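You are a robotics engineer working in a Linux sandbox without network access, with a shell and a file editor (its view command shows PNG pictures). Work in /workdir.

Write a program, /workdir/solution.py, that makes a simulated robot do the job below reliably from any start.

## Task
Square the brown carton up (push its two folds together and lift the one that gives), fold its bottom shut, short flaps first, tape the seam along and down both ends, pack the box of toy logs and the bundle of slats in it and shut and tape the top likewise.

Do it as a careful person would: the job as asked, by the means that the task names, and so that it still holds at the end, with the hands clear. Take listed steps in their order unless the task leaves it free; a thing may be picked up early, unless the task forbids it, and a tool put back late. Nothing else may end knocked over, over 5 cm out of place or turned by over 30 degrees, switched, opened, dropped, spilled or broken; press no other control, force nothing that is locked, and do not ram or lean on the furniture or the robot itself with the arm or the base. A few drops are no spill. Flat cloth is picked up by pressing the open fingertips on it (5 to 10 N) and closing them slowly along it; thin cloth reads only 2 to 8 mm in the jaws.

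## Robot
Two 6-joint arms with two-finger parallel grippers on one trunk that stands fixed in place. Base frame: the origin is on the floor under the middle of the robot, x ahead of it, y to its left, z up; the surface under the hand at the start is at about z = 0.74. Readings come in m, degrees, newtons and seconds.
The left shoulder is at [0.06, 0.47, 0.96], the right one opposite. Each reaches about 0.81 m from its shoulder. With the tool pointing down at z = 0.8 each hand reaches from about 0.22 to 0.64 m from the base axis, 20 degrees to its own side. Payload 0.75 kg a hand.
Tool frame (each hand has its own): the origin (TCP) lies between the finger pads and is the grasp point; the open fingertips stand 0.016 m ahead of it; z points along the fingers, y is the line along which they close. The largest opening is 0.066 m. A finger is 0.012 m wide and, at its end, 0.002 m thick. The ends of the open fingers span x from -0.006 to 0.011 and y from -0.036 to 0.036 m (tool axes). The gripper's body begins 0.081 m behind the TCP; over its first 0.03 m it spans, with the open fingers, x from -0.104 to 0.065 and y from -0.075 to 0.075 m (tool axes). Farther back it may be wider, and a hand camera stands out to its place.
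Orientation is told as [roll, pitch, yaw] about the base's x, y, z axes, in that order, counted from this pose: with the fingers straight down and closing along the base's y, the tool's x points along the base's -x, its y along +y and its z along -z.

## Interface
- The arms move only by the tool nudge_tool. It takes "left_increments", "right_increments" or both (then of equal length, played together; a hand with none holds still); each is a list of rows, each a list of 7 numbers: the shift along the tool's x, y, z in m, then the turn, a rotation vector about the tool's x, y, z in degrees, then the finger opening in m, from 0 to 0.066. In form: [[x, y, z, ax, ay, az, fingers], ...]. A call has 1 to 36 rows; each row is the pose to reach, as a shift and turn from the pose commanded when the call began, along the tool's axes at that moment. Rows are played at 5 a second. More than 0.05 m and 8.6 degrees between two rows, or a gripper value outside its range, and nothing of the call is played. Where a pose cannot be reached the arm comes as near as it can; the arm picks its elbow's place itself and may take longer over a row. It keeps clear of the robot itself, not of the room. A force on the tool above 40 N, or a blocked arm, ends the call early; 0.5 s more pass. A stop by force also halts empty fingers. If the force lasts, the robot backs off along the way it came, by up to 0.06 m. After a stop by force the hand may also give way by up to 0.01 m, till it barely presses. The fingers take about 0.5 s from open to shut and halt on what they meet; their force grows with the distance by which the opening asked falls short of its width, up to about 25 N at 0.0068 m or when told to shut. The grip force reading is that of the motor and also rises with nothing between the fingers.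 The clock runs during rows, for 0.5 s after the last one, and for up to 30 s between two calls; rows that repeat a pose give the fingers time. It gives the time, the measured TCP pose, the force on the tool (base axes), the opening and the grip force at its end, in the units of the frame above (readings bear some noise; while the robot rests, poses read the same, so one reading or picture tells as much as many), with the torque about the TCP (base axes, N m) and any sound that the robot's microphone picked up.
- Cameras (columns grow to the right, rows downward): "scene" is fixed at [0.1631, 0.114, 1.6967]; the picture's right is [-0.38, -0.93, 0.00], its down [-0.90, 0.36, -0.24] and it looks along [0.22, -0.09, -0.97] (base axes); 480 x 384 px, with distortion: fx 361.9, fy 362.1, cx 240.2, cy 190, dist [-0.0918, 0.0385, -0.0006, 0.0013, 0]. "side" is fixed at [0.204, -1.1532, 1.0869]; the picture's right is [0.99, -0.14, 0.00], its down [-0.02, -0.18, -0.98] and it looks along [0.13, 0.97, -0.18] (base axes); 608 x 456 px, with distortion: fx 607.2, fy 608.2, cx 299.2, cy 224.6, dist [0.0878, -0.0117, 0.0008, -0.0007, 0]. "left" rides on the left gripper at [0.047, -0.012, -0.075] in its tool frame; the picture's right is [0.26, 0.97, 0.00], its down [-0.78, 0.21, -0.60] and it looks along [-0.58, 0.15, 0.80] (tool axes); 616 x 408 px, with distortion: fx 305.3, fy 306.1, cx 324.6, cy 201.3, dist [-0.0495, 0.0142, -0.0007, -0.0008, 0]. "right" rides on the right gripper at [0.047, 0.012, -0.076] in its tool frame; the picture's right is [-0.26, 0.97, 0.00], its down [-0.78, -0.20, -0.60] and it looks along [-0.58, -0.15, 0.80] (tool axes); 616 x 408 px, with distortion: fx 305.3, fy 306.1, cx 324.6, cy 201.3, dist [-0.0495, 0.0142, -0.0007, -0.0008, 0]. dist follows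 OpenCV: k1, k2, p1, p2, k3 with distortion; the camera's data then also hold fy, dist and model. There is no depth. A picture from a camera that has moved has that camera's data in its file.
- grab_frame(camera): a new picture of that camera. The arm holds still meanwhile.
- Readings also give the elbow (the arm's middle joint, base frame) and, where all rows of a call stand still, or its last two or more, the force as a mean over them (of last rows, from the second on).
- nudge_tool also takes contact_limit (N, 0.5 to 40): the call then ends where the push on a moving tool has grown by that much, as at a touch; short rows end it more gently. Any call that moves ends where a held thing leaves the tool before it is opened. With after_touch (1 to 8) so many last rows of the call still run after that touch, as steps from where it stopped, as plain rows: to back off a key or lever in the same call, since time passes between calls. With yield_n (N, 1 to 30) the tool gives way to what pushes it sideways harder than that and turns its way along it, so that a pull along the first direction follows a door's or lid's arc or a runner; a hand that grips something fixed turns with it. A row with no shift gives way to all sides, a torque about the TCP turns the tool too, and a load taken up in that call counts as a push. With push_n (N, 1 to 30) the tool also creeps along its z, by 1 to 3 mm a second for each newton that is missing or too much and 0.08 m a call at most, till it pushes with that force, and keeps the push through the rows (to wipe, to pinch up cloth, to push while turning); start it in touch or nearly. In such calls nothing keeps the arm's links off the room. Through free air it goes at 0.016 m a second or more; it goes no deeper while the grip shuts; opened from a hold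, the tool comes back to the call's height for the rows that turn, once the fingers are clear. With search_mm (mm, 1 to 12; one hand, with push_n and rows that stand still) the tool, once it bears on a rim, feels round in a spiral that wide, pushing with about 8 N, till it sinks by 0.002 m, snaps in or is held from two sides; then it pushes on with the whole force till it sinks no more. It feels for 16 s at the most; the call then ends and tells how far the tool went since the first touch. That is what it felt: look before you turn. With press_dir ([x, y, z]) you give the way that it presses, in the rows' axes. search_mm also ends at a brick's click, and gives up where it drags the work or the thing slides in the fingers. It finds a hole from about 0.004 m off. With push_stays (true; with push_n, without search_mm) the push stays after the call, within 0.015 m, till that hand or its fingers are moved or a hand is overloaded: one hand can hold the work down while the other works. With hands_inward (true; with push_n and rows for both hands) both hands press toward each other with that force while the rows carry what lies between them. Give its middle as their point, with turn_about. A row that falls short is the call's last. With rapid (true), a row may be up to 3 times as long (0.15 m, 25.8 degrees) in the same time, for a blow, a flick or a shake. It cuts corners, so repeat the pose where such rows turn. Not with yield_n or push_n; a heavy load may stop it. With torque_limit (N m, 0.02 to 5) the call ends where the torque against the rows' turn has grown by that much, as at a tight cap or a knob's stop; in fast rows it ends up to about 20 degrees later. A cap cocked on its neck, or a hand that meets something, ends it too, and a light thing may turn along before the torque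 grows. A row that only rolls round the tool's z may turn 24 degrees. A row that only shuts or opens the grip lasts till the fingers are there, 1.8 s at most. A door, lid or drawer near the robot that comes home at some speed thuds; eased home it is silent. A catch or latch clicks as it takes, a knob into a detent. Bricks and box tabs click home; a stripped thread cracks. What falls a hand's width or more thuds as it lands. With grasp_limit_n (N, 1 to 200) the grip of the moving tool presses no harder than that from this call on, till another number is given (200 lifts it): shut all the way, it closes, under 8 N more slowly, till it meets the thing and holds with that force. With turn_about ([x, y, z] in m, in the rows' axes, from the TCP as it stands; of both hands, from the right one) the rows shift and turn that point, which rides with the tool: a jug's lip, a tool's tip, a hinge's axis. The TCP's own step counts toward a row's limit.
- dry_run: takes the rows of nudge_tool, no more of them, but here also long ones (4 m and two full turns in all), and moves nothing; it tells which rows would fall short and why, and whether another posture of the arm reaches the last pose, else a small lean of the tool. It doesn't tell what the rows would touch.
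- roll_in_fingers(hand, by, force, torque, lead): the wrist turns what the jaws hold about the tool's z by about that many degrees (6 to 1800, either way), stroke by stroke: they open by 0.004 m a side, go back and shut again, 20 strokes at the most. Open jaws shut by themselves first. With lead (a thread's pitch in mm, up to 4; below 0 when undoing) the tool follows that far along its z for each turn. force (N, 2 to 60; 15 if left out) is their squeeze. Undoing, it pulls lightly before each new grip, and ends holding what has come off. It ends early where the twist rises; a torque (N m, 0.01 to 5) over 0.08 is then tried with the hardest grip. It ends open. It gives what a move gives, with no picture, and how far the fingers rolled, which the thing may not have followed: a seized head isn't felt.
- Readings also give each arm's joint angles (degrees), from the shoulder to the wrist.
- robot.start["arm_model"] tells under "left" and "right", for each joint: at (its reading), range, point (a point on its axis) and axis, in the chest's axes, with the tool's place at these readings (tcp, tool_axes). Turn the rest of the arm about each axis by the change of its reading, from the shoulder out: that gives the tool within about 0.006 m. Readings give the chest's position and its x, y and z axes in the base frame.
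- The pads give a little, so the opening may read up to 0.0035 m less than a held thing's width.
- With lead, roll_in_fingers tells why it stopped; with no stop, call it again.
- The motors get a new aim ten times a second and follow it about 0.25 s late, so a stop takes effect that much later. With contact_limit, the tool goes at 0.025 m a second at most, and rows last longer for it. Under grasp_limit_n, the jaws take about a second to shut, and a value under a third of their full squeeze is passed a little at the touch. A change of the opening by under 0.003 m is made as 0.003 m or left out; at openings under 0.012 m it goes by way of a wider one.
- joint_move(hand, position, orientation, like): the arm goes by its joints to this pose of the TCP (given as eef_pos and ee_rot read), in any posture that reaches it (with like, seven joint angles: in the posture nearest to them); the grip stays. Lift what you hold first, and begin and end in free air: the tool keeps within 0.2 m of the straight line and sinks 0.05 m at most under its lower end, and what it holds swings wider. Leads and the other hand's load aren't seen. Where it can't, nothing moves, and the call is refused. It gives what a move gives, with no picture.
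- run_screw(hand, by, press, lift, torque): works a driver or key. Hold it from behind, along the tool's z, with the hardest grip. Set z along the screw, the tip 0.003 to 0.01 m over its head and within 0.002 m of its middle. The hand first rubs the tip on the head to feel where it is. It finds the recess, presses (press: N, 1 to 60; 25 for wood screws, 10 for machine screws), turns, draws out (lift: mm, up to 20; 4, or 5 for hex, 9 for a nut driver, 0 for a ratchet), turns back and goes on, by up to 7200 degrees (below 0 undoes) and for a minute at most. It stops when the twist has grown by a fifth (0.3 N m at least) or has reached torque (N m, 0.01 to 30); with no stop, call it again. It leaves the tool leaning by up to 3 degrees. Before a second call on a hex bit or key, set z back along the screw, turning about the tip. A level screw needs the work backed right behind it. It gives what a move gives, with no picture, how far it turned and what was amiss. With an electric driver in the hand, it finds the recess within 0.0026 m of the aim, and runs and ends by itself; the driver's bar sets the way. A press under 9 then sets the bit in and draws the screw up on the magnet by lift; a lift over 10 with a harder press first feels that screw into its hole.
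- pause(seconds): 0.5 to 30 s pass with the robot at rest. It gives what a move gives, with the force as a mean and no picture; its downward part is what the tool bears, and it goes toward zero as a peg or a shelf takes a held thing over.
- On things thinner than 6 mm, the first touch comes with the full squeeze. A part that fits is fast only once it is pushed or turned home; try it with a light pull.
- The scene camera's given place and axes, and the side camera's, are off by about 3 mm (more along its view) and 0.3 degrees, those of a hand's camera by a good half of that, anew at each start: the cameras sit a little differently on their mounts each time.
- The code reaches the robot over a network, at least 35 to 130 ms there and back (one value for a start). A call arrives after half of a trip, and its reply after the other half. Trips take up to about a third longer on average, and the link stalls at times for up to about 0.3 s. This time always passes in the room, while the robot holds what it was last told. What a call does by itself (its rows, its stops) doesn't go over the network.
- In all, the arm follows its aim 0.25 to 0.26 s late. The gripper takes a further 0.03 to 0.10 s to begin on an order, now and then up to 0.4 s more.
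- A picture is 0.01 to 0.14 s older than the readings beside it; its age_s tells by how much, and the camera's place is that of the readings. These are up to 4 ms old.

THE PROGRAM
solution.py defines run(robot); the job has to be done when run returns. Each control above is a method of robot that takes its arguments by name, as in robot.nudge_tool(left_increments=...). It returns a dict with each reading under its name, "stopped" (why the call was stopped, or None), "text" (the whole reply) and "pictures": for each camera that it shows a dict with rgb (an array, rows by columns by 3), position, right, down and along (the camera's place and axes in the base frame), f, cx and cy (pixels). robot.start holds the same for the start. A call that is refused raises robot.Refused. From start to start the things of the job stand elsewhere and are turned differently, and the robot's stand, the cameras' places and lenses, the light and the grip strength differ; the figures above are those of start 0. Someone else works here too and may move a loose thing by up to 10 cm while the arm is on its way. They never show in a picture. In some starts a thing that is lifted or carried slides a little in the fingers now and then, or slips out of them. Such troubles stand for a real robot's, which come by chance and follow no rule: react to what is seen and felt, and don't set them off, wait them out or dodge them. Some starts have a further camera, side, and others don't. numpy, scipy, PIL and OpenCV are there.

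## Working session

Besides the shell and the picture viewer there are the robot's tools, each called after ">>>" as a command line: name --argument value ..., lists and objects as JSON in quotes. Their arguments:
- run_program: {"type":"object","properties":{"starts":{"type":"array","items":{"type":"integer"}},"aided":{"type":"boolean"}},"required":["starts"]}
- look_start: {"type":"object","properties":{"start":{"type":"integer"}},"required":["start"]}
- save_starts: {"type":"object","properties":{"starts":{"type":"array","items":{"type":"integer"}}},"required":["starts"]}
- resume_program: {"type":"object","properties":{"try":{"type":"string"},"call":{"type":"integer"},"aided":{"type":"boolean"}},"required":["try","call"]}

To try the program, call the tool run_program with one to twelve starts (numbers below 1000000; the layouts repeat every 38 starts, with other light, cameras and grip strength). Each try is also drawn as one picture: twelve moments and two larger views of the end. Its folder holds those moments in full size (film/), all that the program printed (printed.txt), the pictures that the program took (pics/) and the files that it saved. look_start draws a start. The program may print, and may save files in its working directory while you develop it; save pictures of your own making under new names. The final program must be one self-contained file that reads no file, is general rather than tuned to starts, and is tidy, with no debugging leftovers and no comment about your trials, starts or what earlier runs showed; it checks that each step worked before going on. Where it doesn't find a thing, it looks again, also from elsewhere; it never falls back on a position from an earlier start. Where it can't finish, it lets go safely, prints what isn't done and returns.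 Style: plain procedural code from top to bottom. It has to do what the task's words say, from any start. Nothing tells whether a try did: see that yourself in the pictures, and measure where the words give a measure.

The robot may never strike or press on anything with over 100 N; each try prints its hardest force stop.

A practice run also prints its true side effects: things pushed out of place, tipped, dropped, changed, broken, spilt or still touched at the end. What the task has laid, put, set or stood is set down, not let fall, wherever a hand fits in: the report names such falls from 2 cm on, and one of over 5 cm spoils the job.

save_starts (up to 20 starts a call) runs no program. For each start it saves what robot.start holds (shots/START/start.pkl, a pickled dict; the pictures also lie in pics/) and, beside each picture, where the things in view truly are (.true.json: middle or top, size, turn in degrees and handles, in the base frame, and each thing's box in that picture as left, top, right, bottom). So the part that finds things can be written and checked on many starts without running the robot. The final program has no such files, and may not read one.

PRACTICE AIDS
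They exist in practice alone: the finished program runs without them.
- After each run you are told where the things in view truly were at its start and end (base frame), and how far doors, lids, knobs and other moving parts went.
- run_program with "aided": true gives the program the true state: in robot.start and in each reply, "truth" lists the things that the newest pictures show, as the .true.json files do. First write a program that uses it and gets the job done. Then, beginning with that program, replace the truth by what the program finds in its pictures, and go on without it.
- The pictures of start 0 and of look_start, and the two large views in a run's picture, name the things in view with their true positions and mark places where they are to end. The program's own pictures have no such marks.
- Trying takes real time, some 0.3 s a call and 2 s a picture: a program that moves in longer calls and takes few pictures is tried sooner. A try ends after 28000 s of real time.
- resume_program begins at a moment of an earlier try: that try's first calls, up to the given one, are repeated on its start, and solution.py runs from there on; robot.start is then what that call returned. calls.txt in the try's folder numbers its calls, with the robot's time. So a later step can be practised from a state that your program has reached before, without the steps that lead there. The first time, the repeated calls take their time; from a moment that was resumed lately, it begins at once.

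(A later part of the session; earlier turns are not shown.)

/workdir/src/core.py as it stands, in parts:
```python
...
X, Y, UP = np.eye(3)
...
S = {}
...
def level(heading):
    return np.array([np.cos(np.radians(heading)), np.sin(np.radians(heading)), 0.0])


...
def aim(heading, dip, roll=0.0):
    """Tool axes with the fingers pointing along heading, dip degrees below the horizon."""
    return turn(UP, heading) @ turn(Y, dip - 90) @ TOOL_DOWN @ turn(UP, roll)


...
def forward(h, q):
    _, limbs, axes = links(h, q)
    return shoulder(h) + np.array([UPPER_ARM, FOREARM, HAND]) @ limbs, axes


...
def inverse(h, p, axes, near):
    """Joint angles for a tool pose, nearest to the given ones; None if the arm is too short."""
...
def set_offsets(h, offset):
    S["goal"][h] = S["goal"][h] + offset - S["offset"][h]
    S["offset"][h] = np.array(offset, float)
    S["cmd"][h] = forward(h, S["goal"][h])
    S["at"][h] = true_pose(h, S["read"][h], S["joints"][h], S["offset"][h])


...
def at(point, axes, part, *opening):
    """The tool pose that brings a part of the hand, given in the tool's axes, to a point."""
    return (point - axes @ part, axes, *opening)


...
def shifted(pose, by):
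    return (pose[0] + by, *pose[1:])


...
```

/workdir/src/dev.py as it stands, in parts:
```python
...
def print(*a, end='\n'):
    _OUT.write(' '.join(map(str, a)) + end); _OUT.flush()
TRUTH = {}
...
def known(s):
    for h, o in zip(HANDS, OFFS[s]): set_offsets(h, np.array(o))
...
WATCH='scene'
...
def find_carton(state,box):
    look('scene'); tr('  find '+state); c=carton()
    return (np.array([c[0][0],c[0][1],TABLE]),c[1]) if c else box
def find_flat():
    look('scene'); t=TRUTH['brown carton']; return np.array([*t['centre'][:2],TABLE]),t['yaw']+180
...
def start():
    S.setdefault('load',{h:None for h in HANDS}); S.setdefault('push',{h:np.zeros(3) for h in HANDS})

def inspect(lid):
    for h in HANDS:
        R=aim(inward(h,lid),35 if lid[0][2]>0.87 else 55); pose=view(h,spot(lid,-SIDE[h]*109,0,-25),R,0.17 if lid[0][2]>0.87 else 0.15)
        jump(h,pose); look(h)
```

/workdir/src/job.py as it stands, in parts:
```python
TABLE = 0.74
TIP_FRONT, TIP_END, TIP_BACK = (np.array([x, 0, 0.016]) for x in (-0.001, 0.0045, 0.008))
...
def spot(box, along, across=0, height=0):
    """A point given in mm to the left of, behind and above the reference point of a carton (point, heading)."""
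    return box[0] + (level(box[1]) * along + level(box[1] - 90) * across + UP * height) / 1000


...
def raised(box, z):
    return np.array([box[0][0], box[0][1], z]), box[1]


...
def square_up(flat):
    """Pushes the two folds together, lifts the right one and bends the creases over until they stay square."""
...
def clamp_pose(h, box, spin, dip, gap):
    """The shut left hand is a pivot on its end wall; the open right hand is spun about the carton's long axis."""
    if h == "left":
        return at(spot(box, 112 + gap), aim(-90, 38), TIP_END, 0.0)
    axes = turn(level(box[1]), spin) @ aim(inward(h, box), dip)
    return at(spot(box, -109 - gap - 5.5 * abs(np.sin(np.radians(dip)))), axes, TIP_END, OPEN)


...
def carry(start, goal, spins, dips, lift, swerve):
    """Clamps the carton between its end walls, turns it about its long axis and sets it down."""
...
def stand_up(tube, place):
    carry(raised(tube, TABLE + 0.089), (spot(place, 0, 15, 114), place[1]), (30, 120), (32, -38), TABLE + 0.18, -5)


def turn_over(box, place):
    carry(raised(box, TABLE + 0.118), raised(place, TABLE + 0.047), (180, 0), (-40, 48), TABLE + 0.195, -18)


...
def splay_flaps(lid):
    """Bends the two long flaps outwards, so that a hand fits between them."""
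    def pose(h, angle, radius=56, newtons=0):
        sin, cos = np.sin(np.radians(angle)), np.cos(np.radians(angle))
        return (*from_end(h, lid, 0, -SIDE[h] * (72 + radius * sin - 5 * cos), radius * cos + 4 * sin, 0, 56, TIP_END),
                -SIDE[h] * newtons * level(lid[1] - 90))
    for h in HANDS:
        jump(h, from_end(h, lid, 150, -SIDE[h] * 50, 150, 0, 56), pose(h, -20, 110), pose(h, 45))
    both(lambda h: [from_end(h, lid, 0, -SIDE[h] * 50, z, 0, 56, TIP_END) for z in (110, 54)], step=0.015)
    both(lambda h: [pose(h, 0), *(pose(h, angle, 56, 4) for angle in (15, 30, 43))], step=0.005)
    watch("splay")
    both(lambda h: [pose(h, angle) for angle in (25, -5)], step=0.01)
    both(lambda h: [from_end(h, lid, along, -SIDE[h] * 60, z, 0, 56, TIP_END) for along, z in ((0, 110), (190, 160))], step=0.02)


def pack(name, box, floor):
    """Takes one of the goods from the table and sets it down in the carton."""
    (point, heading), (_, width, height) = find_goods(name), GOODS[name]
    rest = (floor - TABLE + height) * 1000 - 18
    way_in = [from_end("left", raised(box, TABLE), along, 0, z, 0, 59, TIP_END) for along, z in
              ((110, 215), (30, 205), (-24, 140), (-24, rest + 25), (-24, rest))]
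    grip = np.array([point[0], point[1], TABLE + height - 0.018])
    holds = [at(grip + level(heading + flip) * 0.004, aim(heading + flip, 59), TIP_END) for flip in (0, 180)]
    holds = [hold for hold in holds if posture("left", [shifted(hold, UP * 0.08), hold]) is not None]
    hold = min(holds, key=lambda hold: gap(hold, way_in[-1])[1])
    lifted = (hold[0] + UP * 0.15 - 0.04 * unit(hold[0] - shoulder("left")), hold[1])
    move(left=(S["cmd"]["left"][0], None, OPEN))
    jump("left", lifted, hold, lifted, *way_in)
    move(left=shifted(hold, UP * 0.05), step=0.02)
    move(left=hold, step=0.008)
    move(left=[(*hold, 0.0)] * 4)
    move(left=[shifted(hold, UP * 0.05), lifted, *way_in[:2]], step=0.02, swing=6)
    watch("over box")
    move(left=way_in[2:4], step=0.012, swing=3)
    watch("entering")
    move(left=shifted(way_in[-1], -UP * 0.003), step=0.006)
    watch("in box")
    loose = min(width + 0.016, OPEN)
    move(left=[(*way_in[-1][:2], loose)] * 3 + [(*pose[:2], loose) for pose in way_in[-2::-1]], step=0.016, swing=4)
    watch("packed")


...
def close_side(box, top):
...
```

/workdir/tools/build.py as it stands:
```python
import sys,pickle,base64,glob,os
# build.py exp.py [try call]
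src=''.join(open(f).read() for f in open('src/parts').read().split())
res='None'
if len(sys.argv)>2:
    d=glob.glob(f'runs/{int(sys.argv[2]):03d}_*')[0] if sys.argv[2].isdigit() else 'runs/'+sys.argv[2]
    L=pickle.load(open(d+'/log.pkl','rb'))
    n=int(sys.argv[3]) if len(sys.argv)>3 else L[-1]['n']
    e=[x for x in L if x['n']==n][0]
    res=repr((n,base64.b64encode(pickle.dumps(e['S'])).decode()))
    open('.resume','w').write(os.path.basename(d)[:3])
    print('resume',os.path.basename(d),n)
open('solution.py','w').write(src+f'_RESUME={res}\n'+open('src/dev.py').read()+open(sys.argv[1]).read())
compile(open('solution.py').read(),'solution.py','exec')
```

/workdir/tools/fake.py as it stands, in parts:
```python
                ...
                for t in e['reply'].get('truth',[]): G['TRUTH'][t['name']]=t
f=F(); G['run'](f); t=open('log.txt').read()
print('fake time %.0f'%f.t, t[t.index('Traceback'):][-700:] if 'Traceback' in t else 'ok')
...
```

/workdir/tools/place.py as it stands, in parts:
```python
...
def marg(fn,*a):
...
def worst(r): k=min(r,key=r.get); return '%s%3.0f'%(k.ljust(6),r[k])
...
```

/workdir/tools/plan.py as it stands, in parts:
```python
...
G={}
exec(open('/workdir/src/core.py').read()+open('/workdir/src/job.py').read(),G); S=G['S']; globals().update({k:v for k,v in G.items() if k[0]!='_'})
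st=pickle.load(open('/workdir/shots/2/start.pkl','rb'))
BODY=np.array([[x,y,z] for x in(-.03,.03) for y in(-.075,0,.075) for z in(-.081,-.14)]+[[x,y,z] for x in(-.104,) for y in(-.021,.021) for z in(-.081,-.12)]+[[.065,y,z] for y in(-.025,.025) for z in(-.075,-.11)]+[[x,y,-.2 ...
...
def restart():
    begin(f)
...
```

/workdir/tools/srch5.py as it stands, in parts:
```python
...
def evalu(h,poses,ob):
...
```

```bash
cd /workdir; cat tools/srch5.py; cat tools/srch9.py; cat exp/g4.py; cat exp/f1.py; grep -v "^#" runs/059*/log.txt | head -12 | cut -c1-150
```

```text
import sys,itertools; sys.path.insert(0,'/workdir/tools')
from plan import *
restart()
def evalu(h,poses,ob):
    q=inverse(h,*poses[0][:2],np.zeros(6)); best=None
    if q is None: return None
    for st in (q,wrap(q*[1,1,1,1,-1,1]+[0,0,0,180,0,180])):
        way=follow(h,st,poses) if within(h,st) else None
        if way is None: continue
        room=np.minimum(way-JOINT_LOW,JOINT_HIGH-way).min(); q5=np.abs(way[:,4]).min()
        P=[forward(h,x) for x in way]; pts=np.concatenate([p+BODY@R.T for p,R in P])
        deck=np.maximum(pts[:,0]-0.175,pts[:,2]-0.83).min()*1000; z=(pts[:,2].min()-0.74)*1000
        span=606-1000*max(np.linalg.norm(p-HAND*R[:,2]-shoulder(h)) for p,R in P)
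        o=min(f(pts).min() for f in ob.values())*1000
        r=(round(min(room*1.5,q5*2,deck,z,span,o)),dict(room=round(room),q5=round(q5),deck=round(deck),z=round(z),span=round(span),ob=round(o)))
        if best is None or r[0]>best[0]: best=r
    return best
if __name__=='__main__':
  T=layout(2); ob=obstacles(T,0.6)
  a=(np.array([0.36,-0.132,0.74]),128); b=(np.array([0.385,-0.125,0.74]),130)
  for sign,dz,sw in itertools.product((1,-1),(0,-20),(0,-15)):
    o=f'sign {sign} dz {dz} sw {sw}'
    for h in HANDS:
        res=[]
        for s0,d0,d1 in itertools.product((0,180),(20,35,50),(25,38,50)):
            k=1 if s0==0 else -1; spins=(s0,s0+180*sign); dips=(d0*k,-d1*k)
            st=raised(a,0.856+dz/1000); go=raised(b,0.786-dz/1000)
            ready=clamp_pose(h,st,spins[0],dips[0],25)
            end=clamp_pose(h,go,spins[1],dips[1],30)
            r=evalu(h,[ready]+G['carrying_path'](h,st,go,spins,dips,0.90,sw)+[end],ob)
            if r: res.append((r[0],s0,d0,d1,r[1]))
        res.sort(key=lambda r:-r[0]); o+=f'\n   {h[0]} {res[:2]}'
    print(o)
from srch5 import *
T=layout(2); ob=obstacles(T,0.6)
B=lambda x,y,z,a:(np.array([x,y,z]),a)
cases=[(B(.36,-.132,.856,128),B(.366,-.10,.786,133)),(B(.395,-.125,.856,130),B(.395,-.095,.786,133))]
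for sw,lift in ((0,.925),(-10,.925),(-20,.925)):
    o=f'sw {sw} lift {lift}'
    for h in HANDS:
        res=[]
        for s0,d0,d1 in (itertools.product((170,180),(25,35,45),(35,45)) if h=='right' else [(0,0,0)]):
            spins=(s0,s0-180); dips=(-d0,d1); worst=None
            for st,go in cases:
                ready=clamp_pose(h,st,spins[0],dips[0],25); end=clamp_pose(h,go,spins[1],dips[1],30)
                r=evalu(h,[shifted(ready,UP*.12),ready]+G['carrying_path'](h,st,go,spins,dips,lift,sw)+[end,shifted(end,UP*.12)],ob)
                if not r: worst=None; break
                if worst is None or r[0]<worst[0]: worst=r
            if worst: res.append((worst[0],s0,d0,d1,*worst[1].values()))
        res.sort(key=lambda r:-r[0]); o+=f'\n   {h[0]} {res[:6]}'
    print(o)
def experiment():
    global WATCH
    WATCH='side'
    box=(np.array([0.357,-0.135,TABLE]),128); place=(np.array([0.366,-0.10,TABLE]),133)
    turn_over(box,place)
    box=find_carton('open',place) if 'fake' not in __import__('os').getcwd() else place
    assert 'fake' in __import__('os').getcwd() or carton()[0][2]<0.795
    WATCH='scene'
    splay_flaps(raised(box,0.832))
    box=find_carton('open',place) if 'fake' not in __import__('os').getcwd() else place
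    WATCH='side'
    pack('box of toy logs',box,0.748)
    say(TRUTH['box of toy logs'])
    pack('bundle of slats',box,0.790)
    snap('scene')
    say(TRUTH['bundle of slats'],TRUTH['box of toy logs'])
def experiment():
    known(2)
    place=(np.array([0.365,-0.13,TABLE]),WORK_HEADING)
    tube=square_up(find_flat())
    stand_up(find_carton('tube',tube),place)
    close_side(find_carton('up',place),0.902)
  pic 103 clamped ft=1 lw=91 | C[ 364 -134  856] y126
  pic 105 lifted ft=1 lw=91 | C[ 362 -136  930] y126
  pic 107 half ft=1 lw=91 | C[ 369 -121  938] y114
  pic 109 turned lt=2 ft=1 lw=91 | C[ 363 -109  922] y133
  find open lt=1 lw=91 | C[ 362 -104  787] y134
  pic 118 splay bt=-36 ft=-33 lt=1 lw=91 | C[ 361 -104  787] y133
  find open lt=1 bt=-15 ft=-14 lw=91 | C[ 362 -104  787] y132
  pic 129 over box lt=1 ft=-14 bt=-15 lw=91 | C[ 362 -104  787] y132
  pic 131 entering ft=-14 bt=-15 lt=1 lw=91 | C[ 362 -104  787] y132
  pic 133 in box ft=-14 bt=-16 lt=1 lw=91 | C[ 364 -102  787] y131
  pic 135 packed lt=1 bt=-15 ft=-14 lw=91 | C[362 -98 787] y131
{'name': 'box of toy logs', 'centre': [0.377, -0.115, 0.768], 'size': [0.125, 0.052, 0.042], 'yaw': -47.0, 'tilt': 0, 'foot_top_z': [0.747, 0.789]}
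```

```bash
cd /workdir/tools; cat > srch10.py <<'E'
from srch5 import *
B=lambda x,y,z,a:(np.array([x,y,z]),a)
def boxes(start,goal,lift,swerve):
    return [start]+[raised((start[0]+(goal[0]-start[0])*t,start[1]+(goal[1]-start[1])*t+swerve*np.sin(np.pi*t)),lift) for t in np.linspace(0,1,7)]+[goal]
goods=lambda p:np.maximum(0.075-p[:,1],p[:,2]-0.782)
def ev(off,dip,roll,st,go,lift,sw):
    bs=boxes(st,go,lift,sw)
    pose=lambda b,g:at(spot(b,112+g),aim(b[1]-180-off*np.clip((b[1]-100)/30,0,1),dip,roll),TIP_END)
    P=[shifted(pose(st,25),UP*.12),pose(st,25)]+[pose(b,-12) for b in bs]+[pose(go,30),shifted(pose(go,30),UP*.12)]
    r=evalu('left',P,{'g':goods})
    if not r: return None
    p,R=pose(go,-3); wall=((p+BODY@R.T-go[0])@level(go[1])).min()*1000-109
    r[1]['wall']=round(wall); return min(r[0],round(wall)),r[1]
cases={'stand':[(B(.38,-.06,.829,90),B(.375,-.12,.854,130),.92,-5),(B(.46,-.0,.829,76),B(.375,-.12,.854,130),.92,-5),(B(.36,-.08,.829,104),B(.405,-.125,.854,130),.92,-5)],
 'turn':[(B(.362,-.13,.858,132),B(.365,-.09,.787,128),.935,-15),(B(.395,-.135,.858,131),B(.395,-.08,.787,128),.935,-15)]}
for k,cs in cases.items():
    res=[]
    for off,dip,roll in itertools.product((0,10,20,30),(30,38,45),(0,45,90,135,180,-135,-90,-45)):
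        rs=[ev(off,dip,roll,*c) for c in cs]
        if all(rs): w=min(rs,key=lambda r:r[0]); res.append((w[0],off,dip,roll,w[1]))
    res.sort(key=lambda r:-r[0]); print(k); [print('  ',r) for r in res[:8]]
E
time python3 srch10.py
```

```text
stand
   (27, 30, 30, 90, {'room': 35, 'q5': 19, 'deck': 45, 'z': 73, 'span': 202, 'ob': 31, 'wall': 27})
   (22, 30, 30, 45, {'room': 35, 'q5': 19, 'deck': 45, 'z': 76, 'span': 199, 'ob': 34, 'wall': 22})
   (19, 0, 30, 0, {'room': 35, 'q5': 11, 'deck': 19, 'z': 82, 'span': 196, 'ob': 40, 'wall': 30})
   (19, 0, 30, -45, {'room': 35, 'q5': 11, 'deck': 19, 'z': 76, 'span': 194, 'ob': 34, 'wall': 38})
   (17, 30, 38, 135, {'room': 37, 'q5': 17, 'deck': 25, 'z': 77, 'span': 188, 'ob': 35, 'wall': 17})
   (16, 30, 30, 135, {'room': 35, 'q5': 19, 'deck': 19, 'z': 58, 'span': 202, 'ob': 16, 'wall': 27})
   (16, 30, 30, -135, {'room': 34, 'q5': 20, 'deck': 42, 'z': 58, 'span': 197, 'ob': 16, 'wall': 22})
   (15, 20, 30, -45, {'room': 35, 'q5': 8, 'deck': 37, 'z': 76, 'span': 194, 'ob': 34, 'wall': 15})
turn
   (9, 30, 38, 45, {'room': 35, 'q5': 12, 'deck': 10, 'z': 51, 'span': 179, 'ob': 9, 'wall': 12})
   (5, 30, 38, -90, {'room': 34, 'q5': 13, 'deck': 23, 'z': 48, 'span': 180, 'ob': 6, 'wall': 5})
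   (4, 20, 45, -135, {'room': 20, 'q5': 2, 'deck': 5, 'z': 51, 'span': 166, 'ob': 9, 'wall': 6})
   (4, 20, 45, -90, {'room': 21, 'q5': 2, 'deck': 18, 'z': 63, 'span': 164, 'ob': 21, 'wall': 4})
   (3, 10, 45, 45, {'room': 36, 'q5': 1, 'deck': 22, 'z': 65, 'span': 143, 'ob': 23, 'wall': 9})
   (3, 20, 38, -90, {'room': 2, 'q5': 2, 'deck': 15, 'z': 48, 'span': 186, 'ob': 6, 'wall': 18})
   (2, 0, 45, 45, {'room': 36, 'q5': 11, 'deck': 2, 'z': 65, 'span': 150, 'ob': 23, 'wall': 4})
   (2, 30, 45, 90, {'room': 17, 'q5': 11, 'deck': 11, 'z': 63, 'span': 161, 'ob': 21, 'wall': 2})
real	0m5.209s
user	0m5.196s
sys	0m0.053s
```

```bash
cd /workdir/tools; cat > srch11.py <<'E'
from srch5 import *
import place as PL
B=lambda x,y,z,a:(np.array([x,y,z]),a)
def boxes(start,goal,lift,swerve):
    return [start]+[raised((start[0]+(goal[0]-start[0])*t,start[1]+(goal[1]-start[1])*t+swerve*np.sin(np.pi*t)),lift) for t in np.linspace(0,1,7)]+[goal]
goods=lambda p:np.maximum(0.075-p[:,1],p[:,2]-0.782)
def ev(off,dip,roll,st,go,lift,sw):
    bs=boxes(st,go,lift,sw)
    pose=lambda b,g:at(spot(b,112+g),aim(b[1]-180-off*np.clip((b[1]-100)/30,0,1),dip,roll),TIP_END)
    P=[shifted(pose(st,25),UP*.12),pose(st,25)]+[pose(b,-12) for b in bs]+[pose(go,30),shifted(pose(go,30),UP*.12)]
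    r=evalu('left',P,{'g':goods})
    if not r: return None
    p,R=pose(go,-3); wall=((p+BODY@R.T-go[0])@level(go[1])).min()*1000-109
    r[1]['wall']=round(wall); return min(r[0],round(wall)),r[1]
def evr(st,go,spins,dips,lift,sw):
    h='right'; ready=clamp_pose(h,st,spins[0],dips[0],25); end=clamp_pose(h,go,spins[1],dips[1],30)
    return evalu(h,[shifted(ready,UP*.12),ready]+G['carrying_path'](h,st,go,spins,dips,lift,sw)+[end,shifted(end,UP*.12)],{'g':goods})
w=lambda r:'%s %d'%min(r.items(),key=lambda kv:kv[1]*{'room':1.5,'q5':2}.get(kv[0],1))
for x in (0.365,0.395):
  st=B(x,-.13,.85,132)
  for yaw,y in itertools.product((112,120,128),(-0.08,-0.10)):
    go=B(x,y,.795,yaw); best=[]
    for sw in (0,-8,-16):
        L=[(r[0],off,dip,roll,w(r[1])) for off,dip,roll in itertools.product((15,30),(30,38),(0,45,90,-90)) for r in [ev(off,dip,roll,st,go,.935,sw)] if r]
        R=[(r[0],d0,d1,w(r[1])) for d0,d1 in itertools.product((30,40),(38,46)) for r in [evr(st,go,(180,0),(-d0,d1),.935,sw)] if r]
        if L and R: best.append((min(max(L)[0],max(R)[0]),sw,max(L),max(R)))
    restart(); pl=raised(go,0.74); a=PL.worst(PL.marg(splay_flaps,raised(go,0.832))); b=PL.worst(PL.marg(pack,'box of toy logs',pl,0.748))
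    print(x,y,yaw,max(best) if best else None,'splay',a,'pack',b)
E
time python3 srch11.py
```

```text
0.365 -0.08 112 (17, 0, (17, 30, 38, 45, 'ob 17'), (25, 40, 38, 'room 17')) splay lroom  51 pack lroom  30
0.365 -0.1 112 (17, 0, (17, 30, 38, 45, 'ob 17'), (24, 40, 38, 'room 16')) splay lspan  40 pack lroom  22
0.365 -0.08 120 (17, 0, (17, 30, 38, 45, 'ob 17'), (18, 40, 38, 'room 12')) splay lroom  59 pack lroom  31
0.365 -0.1 120 (17, 0, (17, 30, 38, 45, 'ob 17'), (17, 40, 38, 'room 11')) splay lspan  51 pack lroom  22
0.365 -0.08 128 (10, 0, (10, 30, 38, 45, 'deck 10'), (10, 40, 38, 'room 7')) splay rroom  56 pack lroom  30
0.365 -0.1 128 (10, -8, (10, 30, 38, 45, 'deck 10'), (19, 40, 38, 'room 13')) splay rroom  55 pack lroom  22
0.395 -0.08 112 (17, 0, (17, 30, 38, 45, 'ob 17'), (22, 40, 38, 'room 15')) splay lspan  38 pack lroom  23
0.395 -0.1 112 (17, 0, (17, 30, 38, 45, 'ob 17'), (21, 40, 38, 'room 14')) splay lspan  23 pack lroom  14
0.395 -0.08 120 (17, -8, (17, 30, 38, 45, 'ob 17'), (23, 40, 38, 'room 15')) splay lspan  49 pack lroom  24
0.395 -0.1 120 (17, -8, (17, 30, 38, 45, 'ob 17'), (23, 40, 38, 'room 15')) splay lspan  34 pack lroom  14
0.395 -0.08 128 (12, -8, (12, 30, 38, 45, 'wall 12'), (15, 40, 38, 'room 10')) splay rroom  49 pack lroom  23
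0.395 -0.1 128 (12, -8, (12, 30, 38, 45, 'wall 12'), (14, 40, 38, 'room 9')) splay lspan  42 pack lroom  14
real	0m8.965s
user	0m9.097s
sys	0m0.052s
```

```bash
cd /workdir; python3 - <<'E'
s=open('src/job.py').read()
s=s.replace('''        return at(spot(box, 112 + gap), aim(-90, 38), TIP_END, 0.0)''','''        axes = aim(min(box[1] - 180, -80), np.interp(box[0][2] - TABLE, [0.06, 0.11], [38, 30]), 45)
        return at(spot(box, 112 + gap), axes, TIP_END, 0.0)''')
s=s.replace('''    carry(raised(box, TABLE + 0.118), raised(place, TABLE + 0.047), (180, 0), (-40, 48), TABLE + 0.195, -18)
''','''    carry(raised(box, TABLE + 0.111), raised(place, TABLE + 0.054), (182, -2), (-40, 40), TABLE + 0.195, -6)


def slide(box, place, height):
    carry(raised(box, height), raised(place, height), (0, 0), (42, 42), height, 0)
''')
s=s.replace("for angle in (15, 30, 43))","for angle in (15, 30, 47))")
s=s.replace("* 1000 - 18\n","* 1000 - 14\n").replace("TABLE + height - 0.018]","TABLE + height - 0.014]")
open('src/job.py','w').write(s)
E
cat > exp/h1.py <<'E'
def experiment():
    global WATCH
    s=min((2,4,23),key=lambda s:abs({2:0.437,4:0.465,23:0.459}[s]-TRUTH['brown carton']['centre'][0])+abs({2:-0.01,4:-0.077,23:0.027}[s]-TRUTH['brown carton']['centre'][1]))
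    known(s)
    work=(np.array([0.362,-0.13,TABLE]),132); packing=(np.array([0.367,-0.09,TABLE]),116)
    tube=square_up(find_flat())
    stand_up(find_carton('tube',tube),work)
    close_side(find_carton('up',work),0.902)
    turn_over(find_carton('up',work),packing)
    box=find_carton('open',packing)
    splay_flaps(raised(box,0.832))
    box=find_carton('open',packing)
    pack('box of toy logs',box,0.748)
    pack('bundle of slats',box,0.790)
    slide(find_carton('open',packing),work,TABLE+0.06)
    close_side(find_carton('open',work),0.832)
    inspect(raised(work,0.834))
E
python3 tools/build.py exp/h1.py; sed -i 's/^f=F(); G/if not G["_RESUME"]:\n    sys.path.insert(0,"\/workdir\/tools"); from lay import layout; G["TRUTH"].update(layout(sys.argv[1] if len(sys.argv)>1 else 2)); G["TRUTH"]["_new"]=[]\nf=F(); G/' tools/fake.py; for s in 2 4 23; do python3 tools/fake.py $s; done
```

```text
fake time 436 ok
left [  26.   -2.   57. -139.  -54. -119.] [ 76.  57. 122.  76.  66.  94.]
right [  -9.  -23.   53. -143.    9. -151.] [ 96.  50. 145.  93. 112.  73.]
fake time 7  "solution.py", line 354, in square_up
    both(lambda h: [folding_pose(h, flat, wall, push, shift) for wall, push in steps], step=0.005)
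    ~~~~^^^^^^^^^^^^^^^^^^^^^^^^^^^^^^^^^^^^^^^^^^^^^^^^^^^^^^^^^^^^^^^^^^^^^^^^^^^^^^^^^^^^^^^^^^
  File "solution.py", line 295, in both
    return move(**{h: path(h) for h in HANDS}, **options)
  File "solution.py", line 209, in move
    rows = {h: plan_rows(h, poses[h]) for h in paths}
               ~~~~~~~~~^^^^^^^^^^^^^
  File "solution.py", line 160, in plan_rows
    raise Unfinished(f"the {h} hand can't reach {np.round(p, 3)} {new}")
Unfinished: the left hand can't reach [0.49  0.016 0.759] [ 41.514   69.348   32.4883  17.0338  70.7255 -68.0951]


left [ 40.  57.  29.  12.  67. -71.] [ 40.  66.  44.  13.  88. -64.]
right [ 16.   3. 117.  15.  27. -88.] [ 16.  24. 125.  28.  53. -71.]
FAST JOINT right 57 [  11.   -1.  142.  -44.    4. -125.] [ 11.   1. 143. -76.   3. -93.]
FAST JOINT right 57 [ 11.   1. 143. -76.   3. -93.] [  11.    4.  144. -115.    4.  -53.]
FAST JOINT right 59 [  11.    2.  143. -120.    4.  -48.] [ 11.  -0. 142. -89.   3. -79.]
FAST JOINT right 59 [ 11.  -0. 142. -89.   3. -79.] [  11.   -2.  142.  -57.    4. -112.]
FAST JOINT right 60 [  11.   -1.  142.  -57.    4. -112.] [  11.   -7.  140.  -24.    8. -145.]
FAST JOINT right 90 [  11.   -2.  142.  -39.    5. -130.] [ 11.   2. 143. -86.   3. -82.]
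FAST JOINT right 90 [ 11.   2. 143. -86.   3. -82.] [  11.    6.  144. -135.    6.  -34.]
FAST JOINT right 92 [  11.    7.  143. -145.    7.  -23.] [  11.    2.  143. -115.    3.  -54.]
FAST JOINT right 92 [  11.    2.  143. -115.    3.  -54.] [  11.   -2.  142.  -57.    4. -112.]
FAST JOINT right 92 [  11.   -2.  142.  -57.    4. -112.] [  11.   -5.  141.  -28.    7. -141.]
FAST JOINT right 187 [  11.   -1.  142.  -44.    4. -125.] [ 11.   1. 143. -76.   3. -93.]
FAST JOINT right 187 [ 11.   1. 143. -76.   3. -93.] [  11.    4.  144. -115.    4.  -53.]
FAST JOINT right 189 [  11.    2.  143. -120.    4.  -48.] [ 11.  -0. 142. -89.   3. -79.]
FAST JOINT right 189 [ 11.  -0. 142. -89.   3. -79.] [  11.   -2.  142.  -57.    4. -112.]
FAST JOINT right 190 [  11.   -1.  142.  -57.    4. -112.] [  11.   -7.  140.  -24.    8. -145.]
FAST JOINT right 220 [  11.   -2.  142.  -39.    5. -130.] [ 11.   2. 143. -86.   3. -82.]
FAST JOINT right 220 [ 11.   2. 143. -86.   3. -82.] [  11.    6.  144. -135.    6.  -34.]
FAST JOINT right 222 [  11.    7.  143. -145.    7.  -23.] [  11.    2.  143. -115.    3.  -54.]
FAST JOINT right 222 [  11.    2.  143. -115.    3.  -54.] [  11.   -2.  142.  -57.    4. -112.]
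FAST JOINT right 222 [  11.   -2.  142.  -57.    4. -112.] [  11.   -5.  141.  -28.    7. -141.]
fake time 436 ok
left [  22.   -3.   57. -140.  -52. -122.] [ 76.  57. 122.  78.  67. 119.]
right [  -8.  -23.   52. -165.    4. -168.] [ 97.  52. 145.  92. 110.  74.]
```

```bash
cd /workdir; python3 - <<'E'
s=open('src/core.py').read()
s=s.replace('''            S["cmd"][h] = forward(h, S["goal"][h])
        if reply''','''            S["cmd"][h] = forward(h, S["goal"][h])
            S["goal"][h] = inverse(h, *S["cmd"][h], S["joints"][h] + S["offset"][h])
        if reply''')
open('src/core.py','w').write(s)
E
python3 tools/build.py exp/h1.py; python3 tools/fake.py 2
```

```text
fake time 436 ok
left [  26.   -2.   57. -139.  -54. -119.] [ 76.  57. 122.  76.  66.  94.]
right [  -9.  -23.   53. -143.    9. -151.] [ 96.  50. 145.  93. 112.  73.]
```

>>> run_program --starts '[2,23]' --aided true

```text
start 2: the program ran to its end; ended at 457 s after 226 calls; force stops 2, the hardest at 53 N; side effects: order carton left top is still touched; order carton back top is still touched; order carton front top is still touched; picture: runs/066_start2/film.png
truly, at the start (base frame, m): brown carton middle [0.437, -0.01, 0.742], turned -90.0 degrees; box of toy logs middle [0.446, 0.238, 0.761], turned 2.0 degrees; brown carton inside top [0.397, -0.01, 0.813], turned -90.0 degrees; bundle of slats middle [0.542, 0.18, 0.755], turned 0.0 degrees; brown carton front bottom flap middle [0.356, -0.01, 0.742], turned to 0.0 degrees (shut 90.0, open 0.0); brown carton left bottom flap middle [0.36, 0.025, 0.748], turned to 0.0 degrees (shut 90.0, open 0.0); brown carton back bottom flap middle [0.356, -0.15, 0.751], turned to 0.0 degrees (shut 90.0, open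 0.0); brown carton left wall middle [0.437, 0.025, 0.748], turned to 2.0 degrees (shut 90.0, open 0.0); brown carton back wall middle [0.437, -0.15, 0.751], turned to 178.0 degrees (shut 90.0, open 0.0); brown carton left top flap middle [0.514, 0.025, 0.748], turned to 0.0 degrees (shut 90.0, open 0.0); brown carton front top flap middle [0.518, -0.01, 0.742], turned to 0.0 degrees (shut 90.0, open 0.0); brown carton back top flap middle [0.518, -0.15, 0.751], turned to 0.0 degrees (shut 90.0, open 0.0); red tape gun middle [0.456, -0.364, 0.769], turned 0.0 degrees; carton leaflet middle [0.741, -0.08, 0.873], turned -90.0 degrees
truly, at the end (base frame, m): brown carton middle [0.36, -0.013, 0.791], turned -52.0 degrees; box of toy logs middle [0.314, -0.075, 0.77], turned -52.0 degrees; brown carton inside top [0.305, -0.057, 0.749], turned -52.0 degrees; bundle of slats middle [0.313, -0.079, 0.806], turned -52.0 degrees; brown carton left top flap middle [0.256, -0.001, 0.83], turned to 89.7 degrees (shut 90.0, open 0.0); brown carton back top flap middle [0.271, -0.077, 0.834], turned to 90.0 degrees (shut 90.0, open 0.0); brown carton left wall middle [0.236, 0.028, 0.787], turned to 91.7 degrees (shut 90.0, open 0.0); brown carton front top flap middle [0.346, -0.022, 0.868], turned to 24.6 degrees (shut 90.0, open 0.0); brown carton back wall middle [0.245, -0.099, 0.787], turned to 88.3 degrees (shut 90.0, open 0.0); brown carton left bottom flap middle [0.259, 0.0, 0.746], turned to 89.7 degrees (shut 90.0, open 0.0); red tape gun middle [0.463, -0.36, 0.769], turned -2.0 degrees; brown carton back bottom flap middle [0.274, -0.076, 0.742], turned to 89.9 degrees (shut 90.0, open 0.0); brown carton right top flap middle [0.346, -0.111, 0.832], turned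 to 89.7 degrees (shut 90.0, open 0.0); brown carton front bottom flap middle [0.333, -0.035, 0.744], turned to 89.9 degrees (shut 90.0, open 0.0); brown carton right wall middle [0.369, -0.14, 0.791], turned to 91.7 degrees (shut 90.0, open 0.0); brown carton right bottom flap middle [0.349, -0.111, 0.748], turned to 89.7 degrees (shut 90.0, open 0.0)
truly, parts that move: brown carton front bottom flap turns from 90 (shut) to 0 (open) degrees: 0 at the start, -1.5 to 90.4 on the way, 89.9 at the end; brown carton left bottom flap turns from 90 (shut) to 0 (open) degrees: 0 at the start, 0 to 125.4 on the way, 89.7 at the end; brown carton back bottom flap turns from 90 (shut) to 0 (open) degrees: 0 at the start, -1.5 to 90.3 on the way, 89.9 at the end; brown carton left wall turns from 90 (shut) to 0 (open) degrees: 2 at the start, 2 to 135 on the way, 91.7 at the end; brown carton back wall turns from 90 (shut) to 0 (open) degrees: 178 at the start, 45 to 178 on the way, 88.3 at the end; brown carton left top flap turns from 90 (shut) to 0 (open) degrees: 0 at the start, 0 to 96.8 on the way, 89.7 at the end; brown carton front top flap turns from 90 (shut) to 0 (open) degrees: 0 at the start, -37.3 to 59.1 on the way, 24.6 at the end; brown carton back top flap turns from 90 (shut) to 0 (open) degrees: 0 at the start, -38.8 to 90 on the way, 90 at the end

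start 23: the program ran to its end; ended at 186 s after 89 calls; force stops 0; side effects: tape gun is still touched; picture: runs/066_start23/film.png
truly, at the start (base frame, m): brown carton middle [0.459, 0.027, 0.742], turned -85.0 degrees; box of toy logs middle [0.336, 0.201, 0.761], turned 15.0 degrees; brown carton inside top [0.419, 0.023, 0.813], turned -85.0 degrees; bundle of slats middle [0.505, 0.199, 0.755], turned -165.0 degrees; brown carton back bottom flap middle [0.391, -0.12, 0.751], turned to 0.0 degrees (shut 90.0, open 0.0); brown carton back wall middle [0.472, -0.113, 0.751], turned to 178.0 degrees (shut 90.0, open 0.0); brown carton front bottom flap middle [0.378, 0.019, 0.742], turned to 0.0 degrees (shut 90.0, open 0.0); brown carton left bottom flap middle [0.378, 0.054, 0.748], turned to 0.0 degrees (shut 90.0, open 0.0); brown carton left wall middle [0.455, 0.062, 0.748], turned to 2.0 degrees (shut 90.0, open 0.0); brown carton back top flap middle [0.553, -0.105, 0.751], turned to 0.0 degrees (shut 90.0, open 0.0); brown carton left top flap middle [0.532, 0.069, 0.748], turned to 0.0 degrees (shut 90.0, open 0.0); brown carton front top flap middle [0.54, 0.034, 0.742], turned to 0.0 degrees (shut 90.0, open 0.0); red tape gun middle [0.466, -0.391, 0.769], turned 4.0 degrees; carton leaflet middle [0.73, 0.004, 0.873], turned -91.0 degrees
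truly, at the end (base frame, m): brown carton middle [0.306, -0.187, 0.856], turned -42.0 degrees; box of toy logs middle [0.336, 0.201, 0.761], turned 15.0 degrees; brown carton inside top [0.354, -0.134, 0.896], turned -42.0 degrees; bundle of slats middle [0.504, 0.202, 0.755], turned -167.0 degrees; red tape gun middle [0.551, -0.311, 1.101], turned 137.0 degrees; brown carton left bottom flap middle [0.3, -0.084, 0.898], turned to 89.9 degrees (shut 90.0, open 0.0); brown carton left wall middle [0.273, -0.061, 0.856], turned to 91.5 degrees (shut 90.0, open 0.0); brown carton back bottom flap middle [0.375, -0.104, 0.902], turned to 90.2 degrees (shut 90.0, open 0.0); brown carton front bottom flap middle [0.33, -0.161, 0.902], turned to 90.2 degrees (shut 90.0, open 0.0); brown carton back wall middle [0.399, -0.078, 0.856], turned to 88.5 degrees (shut 90.0, open 0.0); brown carton left top flap middle [0.273, -0.061, 0.779], turned to -0.0 degrees (shut 90.0, open 0.0); brown carton right bottom flap middle [0.405, -0.181, 0.898], turned to 89.9 degrees (shut 90.0, open 0.0); brown carton back top flap middle [0.398, -0.078, 0.775], turned to 1.1 degrees (shut 90.0, open 0.0); brown carton front top flap middle [0.306, -0.187, 0.775], turned to 1.3 degrees (shut 90.0, open 0.0); brown carton right wall middle [0.432, -0.204, 0.856], turned to 91.5 degrees (shut 90.0, open 0.0)
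truly, parts that move: brown carton back bottom flap turns from 90 (shut) to 0 (open) degrees: 0 at the start, -1.4 to 90.3 on the way, 90.2 at the end; brown carton back wall turns from 90 (shut) to 0 (open) degrees: 178 at the start, 45 to 178 on the way, 88.5 at the end; brown carton front bottom flap turns from 90 (shut) to 0 (open) degrees: 0 at the start, -1.4 to 90.4 on the way, 90.2 at the end; brown carton left bottom flap turns from 90 (shut) to 0 (open) degrees: 0 at the start, 0 to 125.4 on the way, 89.9 at the end; brown carton left wall turns from 90 (shut) to 0 (open) degrees: 2 at the start, 2 to 135 on the way, 91.5 at the end; brown carton back top flap turns from 90 (shut) to 0 (open) degrees: 0 at the start, -0.1 to 7.7 on the way, 1.1 at the end; brown carton left top flap turns from 90 (shut) to 0 (open) degrees: 0 at the start, 0 to 0 on the way, -0 at the end; brown carton front top flap turns from 90 (shut) to 0 (open) degrees: 0 at the start, -4 to 2.9 on the way, 1.3 at the end
```

```bash
cd /workdir; for d in runs/066*; do ls -l --time-style=full-iso $d | awk '{print $7,$9}' | sort | sed -n '2,3p;$p'; done; grep -v "^#" runs/066_start23/log.txt | cut -c1-130 | tail -32; tail -30 runs/066_start23/log.txt | grep "^#"
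```

```text
00:00:00.000000000 calls.txt
00:00:00.000000000 film.png
04:17:07.362497821 film
00:00:00.000000000 calls.txt
00:00:00.000000000 film.png
04:10:44.546483830 film
  pic 77 roller [96 -4 15] read [93  6 15] lean -12 pry -1 piv 3 ft=3 lw=92 | C[ 352 -134  856] y138
  pic 80 roller [125 -17 -16] read [118   0  -6] lean 60 pry -4 piv 4 ft=2 lw=92 | C[ 352 -136  856] y138
  pic 82 roller [124 -35 -59] read [112   0 -49] lean 59 pry -4 piv 10 ft=2 lw=92 | C[ 353 -136  856] y138
  pic 84 roller [136 -32 -47] read [117   0 -43] lean 23 pry -5 piv 9 ft=2 lw=92 | C[ 353 -136  856] y138
  pic 86 roller [147  -6  49] read [140   1  51] lean 12 pry -2 piv 1 ft=2 lw=92 | C[ 353 -136  856] y138
Traceback (most recent call last):
  File "solution.py", line 637, in run
    start(); experiment()
             ~~~~~~~~~~^^
  File "solution.py", line 710, in experiment
    close_side(find_carton('up',work),0.902)
    ~~~~~~~~~~^^^^^^^^^^^^^^^^^^^^^^^^^^^^^^
  File "solution.py", line 570, in close_side
    lay_gun_down(gun)
    ~~~~~~~~~~~~^^^^^
  File "solution.py", line 484, in lay_gun_down
    jump("right", shifted(hold, UP * 0.25), hold)
    ~~~~^^^^^^^^^^^^^^^^^^^^^^^^^^^^^^^^^^^^^^^^^
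  File "solution.py", line 268, in jump
    note(S["robot"].joint_move(hand=h, position=sent[0].tolist(), like=np.insert(q, 2, 0).tolist(),
         ~~~~~~~~~~~~~~~~~~~~~^^^^^^^^^^^^^^^^^^^^^^^^^^^^^^^^^^^^^^^^^^^^^^^^^^^^^^^^^^^^^^^^^^^^^
  File "solution.py", line 605, in f
    r = getattr(s._r, name)(**kw)
Refused: it found no way there; nothing moved

#87 t182 | r [555 -310 1159] e[0 -1 -3] a0.1 F[-14 -1 -13] w21.6
#88 t186 | l [224 -16 1043] e[0 0 2] a0.3 F[1 0 -5] w65.9
```

```bash
cd /workdir; grep -n "stop\|heard\|pic\|find\|gun" runs/066_start2/log.txt | cut -d: -f2- | cut -c1-125 | sed -n '3,200p' | awk 'NR<8 || NR>38'
```

```text
  pic 12 over rb=-0 bb=0 fb=1 lb=0 lw=135 | C[442   1 793] y92
  find tube rb=-0 lb=0 bb=0 fb=1 lw=80 | C[443 -62 812] y92
  pic 20 clamped lb=0 rb=-0 bb=0 fb=1 lw=81 | C[452 -54 813] y89
  pic 22 lifted lb=0 rb=-0 bb=0 fb=1 lw=89 | C[451 -58 897] y89
  pic 24 half lb=0 rb=-0 bb=0 fb=1 lw=82 | C[403 -94 902] y108
  pic 26 turned lb=0 rb=-0 bb=0 fb=1 lw=76 | C[ 357 -134  919] y139
  find up rb=-0 lb=0 bb=0 fb=1 ft=1 lw=76 | C[ 352 -132  856] y139
  find open ft=1 lw=92 | C[364 -90 787] y118
  pic 113 splay bt=-39 ft=-37 lw=92 | C[364 -93 787] y116
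  find open bt=-16 ft=-16 lw=92 | C[365 -90 787] y117
  pic 124 over box ft=-16 bt=-16 lw=92 | C[365 -90 787] y117
  pic 126 entering bt=-16 ft=-16 lw=92 | C[365 -90 787] y117
  pic 128 in box bt=-16 ft=-16 lw=92 | C[365 -90 787] y117
  pic 130 packed bt=-16 ft=-16 lw=92 | C[364 -89 787] y117
  pic 138 over box bt=-16 ft=-16 lw=92 | C[364 -89 787] y117
  pic 140 entering bt=-16 ft=-16 lw=92 | C[364 -89 787] y117
  pic 142 in box bt=-16 ft=-16 lw=92 | C[364 -89 787] y117
  pic 144 packed bt=-16 ft=-16 lw=92 | C[364 -89 787] y117
  find open bt=-16 ft=-16 lw=92 | C[364 -89 787] y117
#149 t307 | l [313 16 811] e[0 0 0] a0.1 F[0 1 0] w0.0 | r [425 -204 814] e[0 0 0] a0.1 F[-1 -2 0] w66.1 stopped in row 8 (le
  pic 150 clamped ft=-16 bt=-16 lw=92 | C[368 -92 787] y118
  pic 152 lifted ft=-16 bt=-16 lw=92 | C[369 -92 788] y118
  pic 154 half ft=-16 bt=-16 lw=92 | C[ 368 -112  790] y126
  pic 156 turned ft=-16 bt=-16 lw=92 | C[ 365 -134  791] y134
  find open ft=-16 bt=-16 lw=92 | C[ 354 -124  787] y131
  pic 165 short rt=96 lt=97 ft=-16 bt=-16 lw=92 | C[ 352 -125  787] y132
  pic 169 pressed rt=97 lt=97 bt=5 ft=-3 lw=92 | C[ 353 -125  787] y133
  pic 171 rolled rt=97 lt=97 bt=60 ft=58 lw=92 | C[ 352 -126  787] y132
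#172 t340 | r [373 -193 870] e[0 0 -1] a0.1 F[-7 -4 2] w50.2 stopped in row 8 (left hand): the force on the tool passed its l
  pic 173 out rt=95 lt=96 bt=62 ft=59 lw=92 | C[ 351 -126  795] y131
  pic 175 down rt=89 lt=91 ft=55 bt=86 lw=92 | C[ 350 -124  787] y131
  pic 177 out rt=90 lt=90 bt=88 ft=28 lw=92 | C[ 354 -128  787] y130
  pic 179 down rt=90 lt=90 bt=89 ft=28 lw=92 | C[ 354 -128  787] y130
  pic 183 shut lt=88 bt=52 ft=50 rt=88 lw=92 | C[ 360 -121  788] y128
  find shut lt=88 bt=52 ft=51 rt=88 lw=92 | C[ 361 -120  788] y128
  gun pry 0.3 piv -14.7 [35  4 -7]
  pic 195 roller [-146   -2  -43] read [-145   -2  -42] lean -48 pry 0 piv 0 lt=88 bt=52 ft=52 rt=88 lw=92 | C[ 361 -120  788
  gun pry 0.1 piv 0.2 [35  3 -7]
#197 t383 | r [544 -344 900] e[4 -8 2] a1.8 F[14 -7 -8] w21.8 heard: rip
  pic 198 roller [-120    0  -45] read [-119    0  -43] lean -46 pry 1 piv 0 lt=88 bt=52 ft=52 rt=88 lw=92 | C[ 361 -120  788
#199 t388 | r [523 -314 991] e[0 -1 0] a0.1 F[12 -1 -6] w22.0 heard: snap, rip
  pic 200 roller [-111   -1   13] read [-109    0   17] lean -33 pry 2 piv 0 lt=88 bt=52 ft=53 rt=88 lw=92 | C[ 361 -119  788
  pic 203 roller [-8 -2  8] read [-12   5   8] lean -10 pry -1 piv 2 bt=50 lt=88 ft=29 rt=92 lw=92 | C[ 349 -106  788] y125
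#206 t408 | r [358 -103 1023] e[4 -2 3] a0.8 F[-4 -8 -3] w21.8 heard: snap
  pic 207 roller [88  0  0] read [86  4  0] lean -10 pry -1 piv 1 ft=27 bt=46 lt=88 lw=92 | C[320 -74 788] y124
  pic 210 roller [113  -4  -2] read [111   0  -2] lean 65 pry -0 piv 1 ft=27 rt=87 bt=44 lt=88 lw=92 | C[301 -58 788] y128
  pic 212 roller [88 -1 -5] read [ 97   4 -25] lean 74 pry 7 piv 1 ft=27 rt=87 bt=44 lt=88 lw=92 | C[301 -58 788] y128
  pic 214 roller [71  6 -4] read [ 96  12 -16] lean 40 pry 8 piv 2 ft=25 rt=87 bt=44 lt=88 lw=92 | C[301 -58 787] y128
  pic 216 roller [139  -7  49] read [139   0  51] lean 15 pry 0 piv 1 ft=25 rt=87 bt=40 lt=88 lw=92 | C[298 -54 788] y129
```

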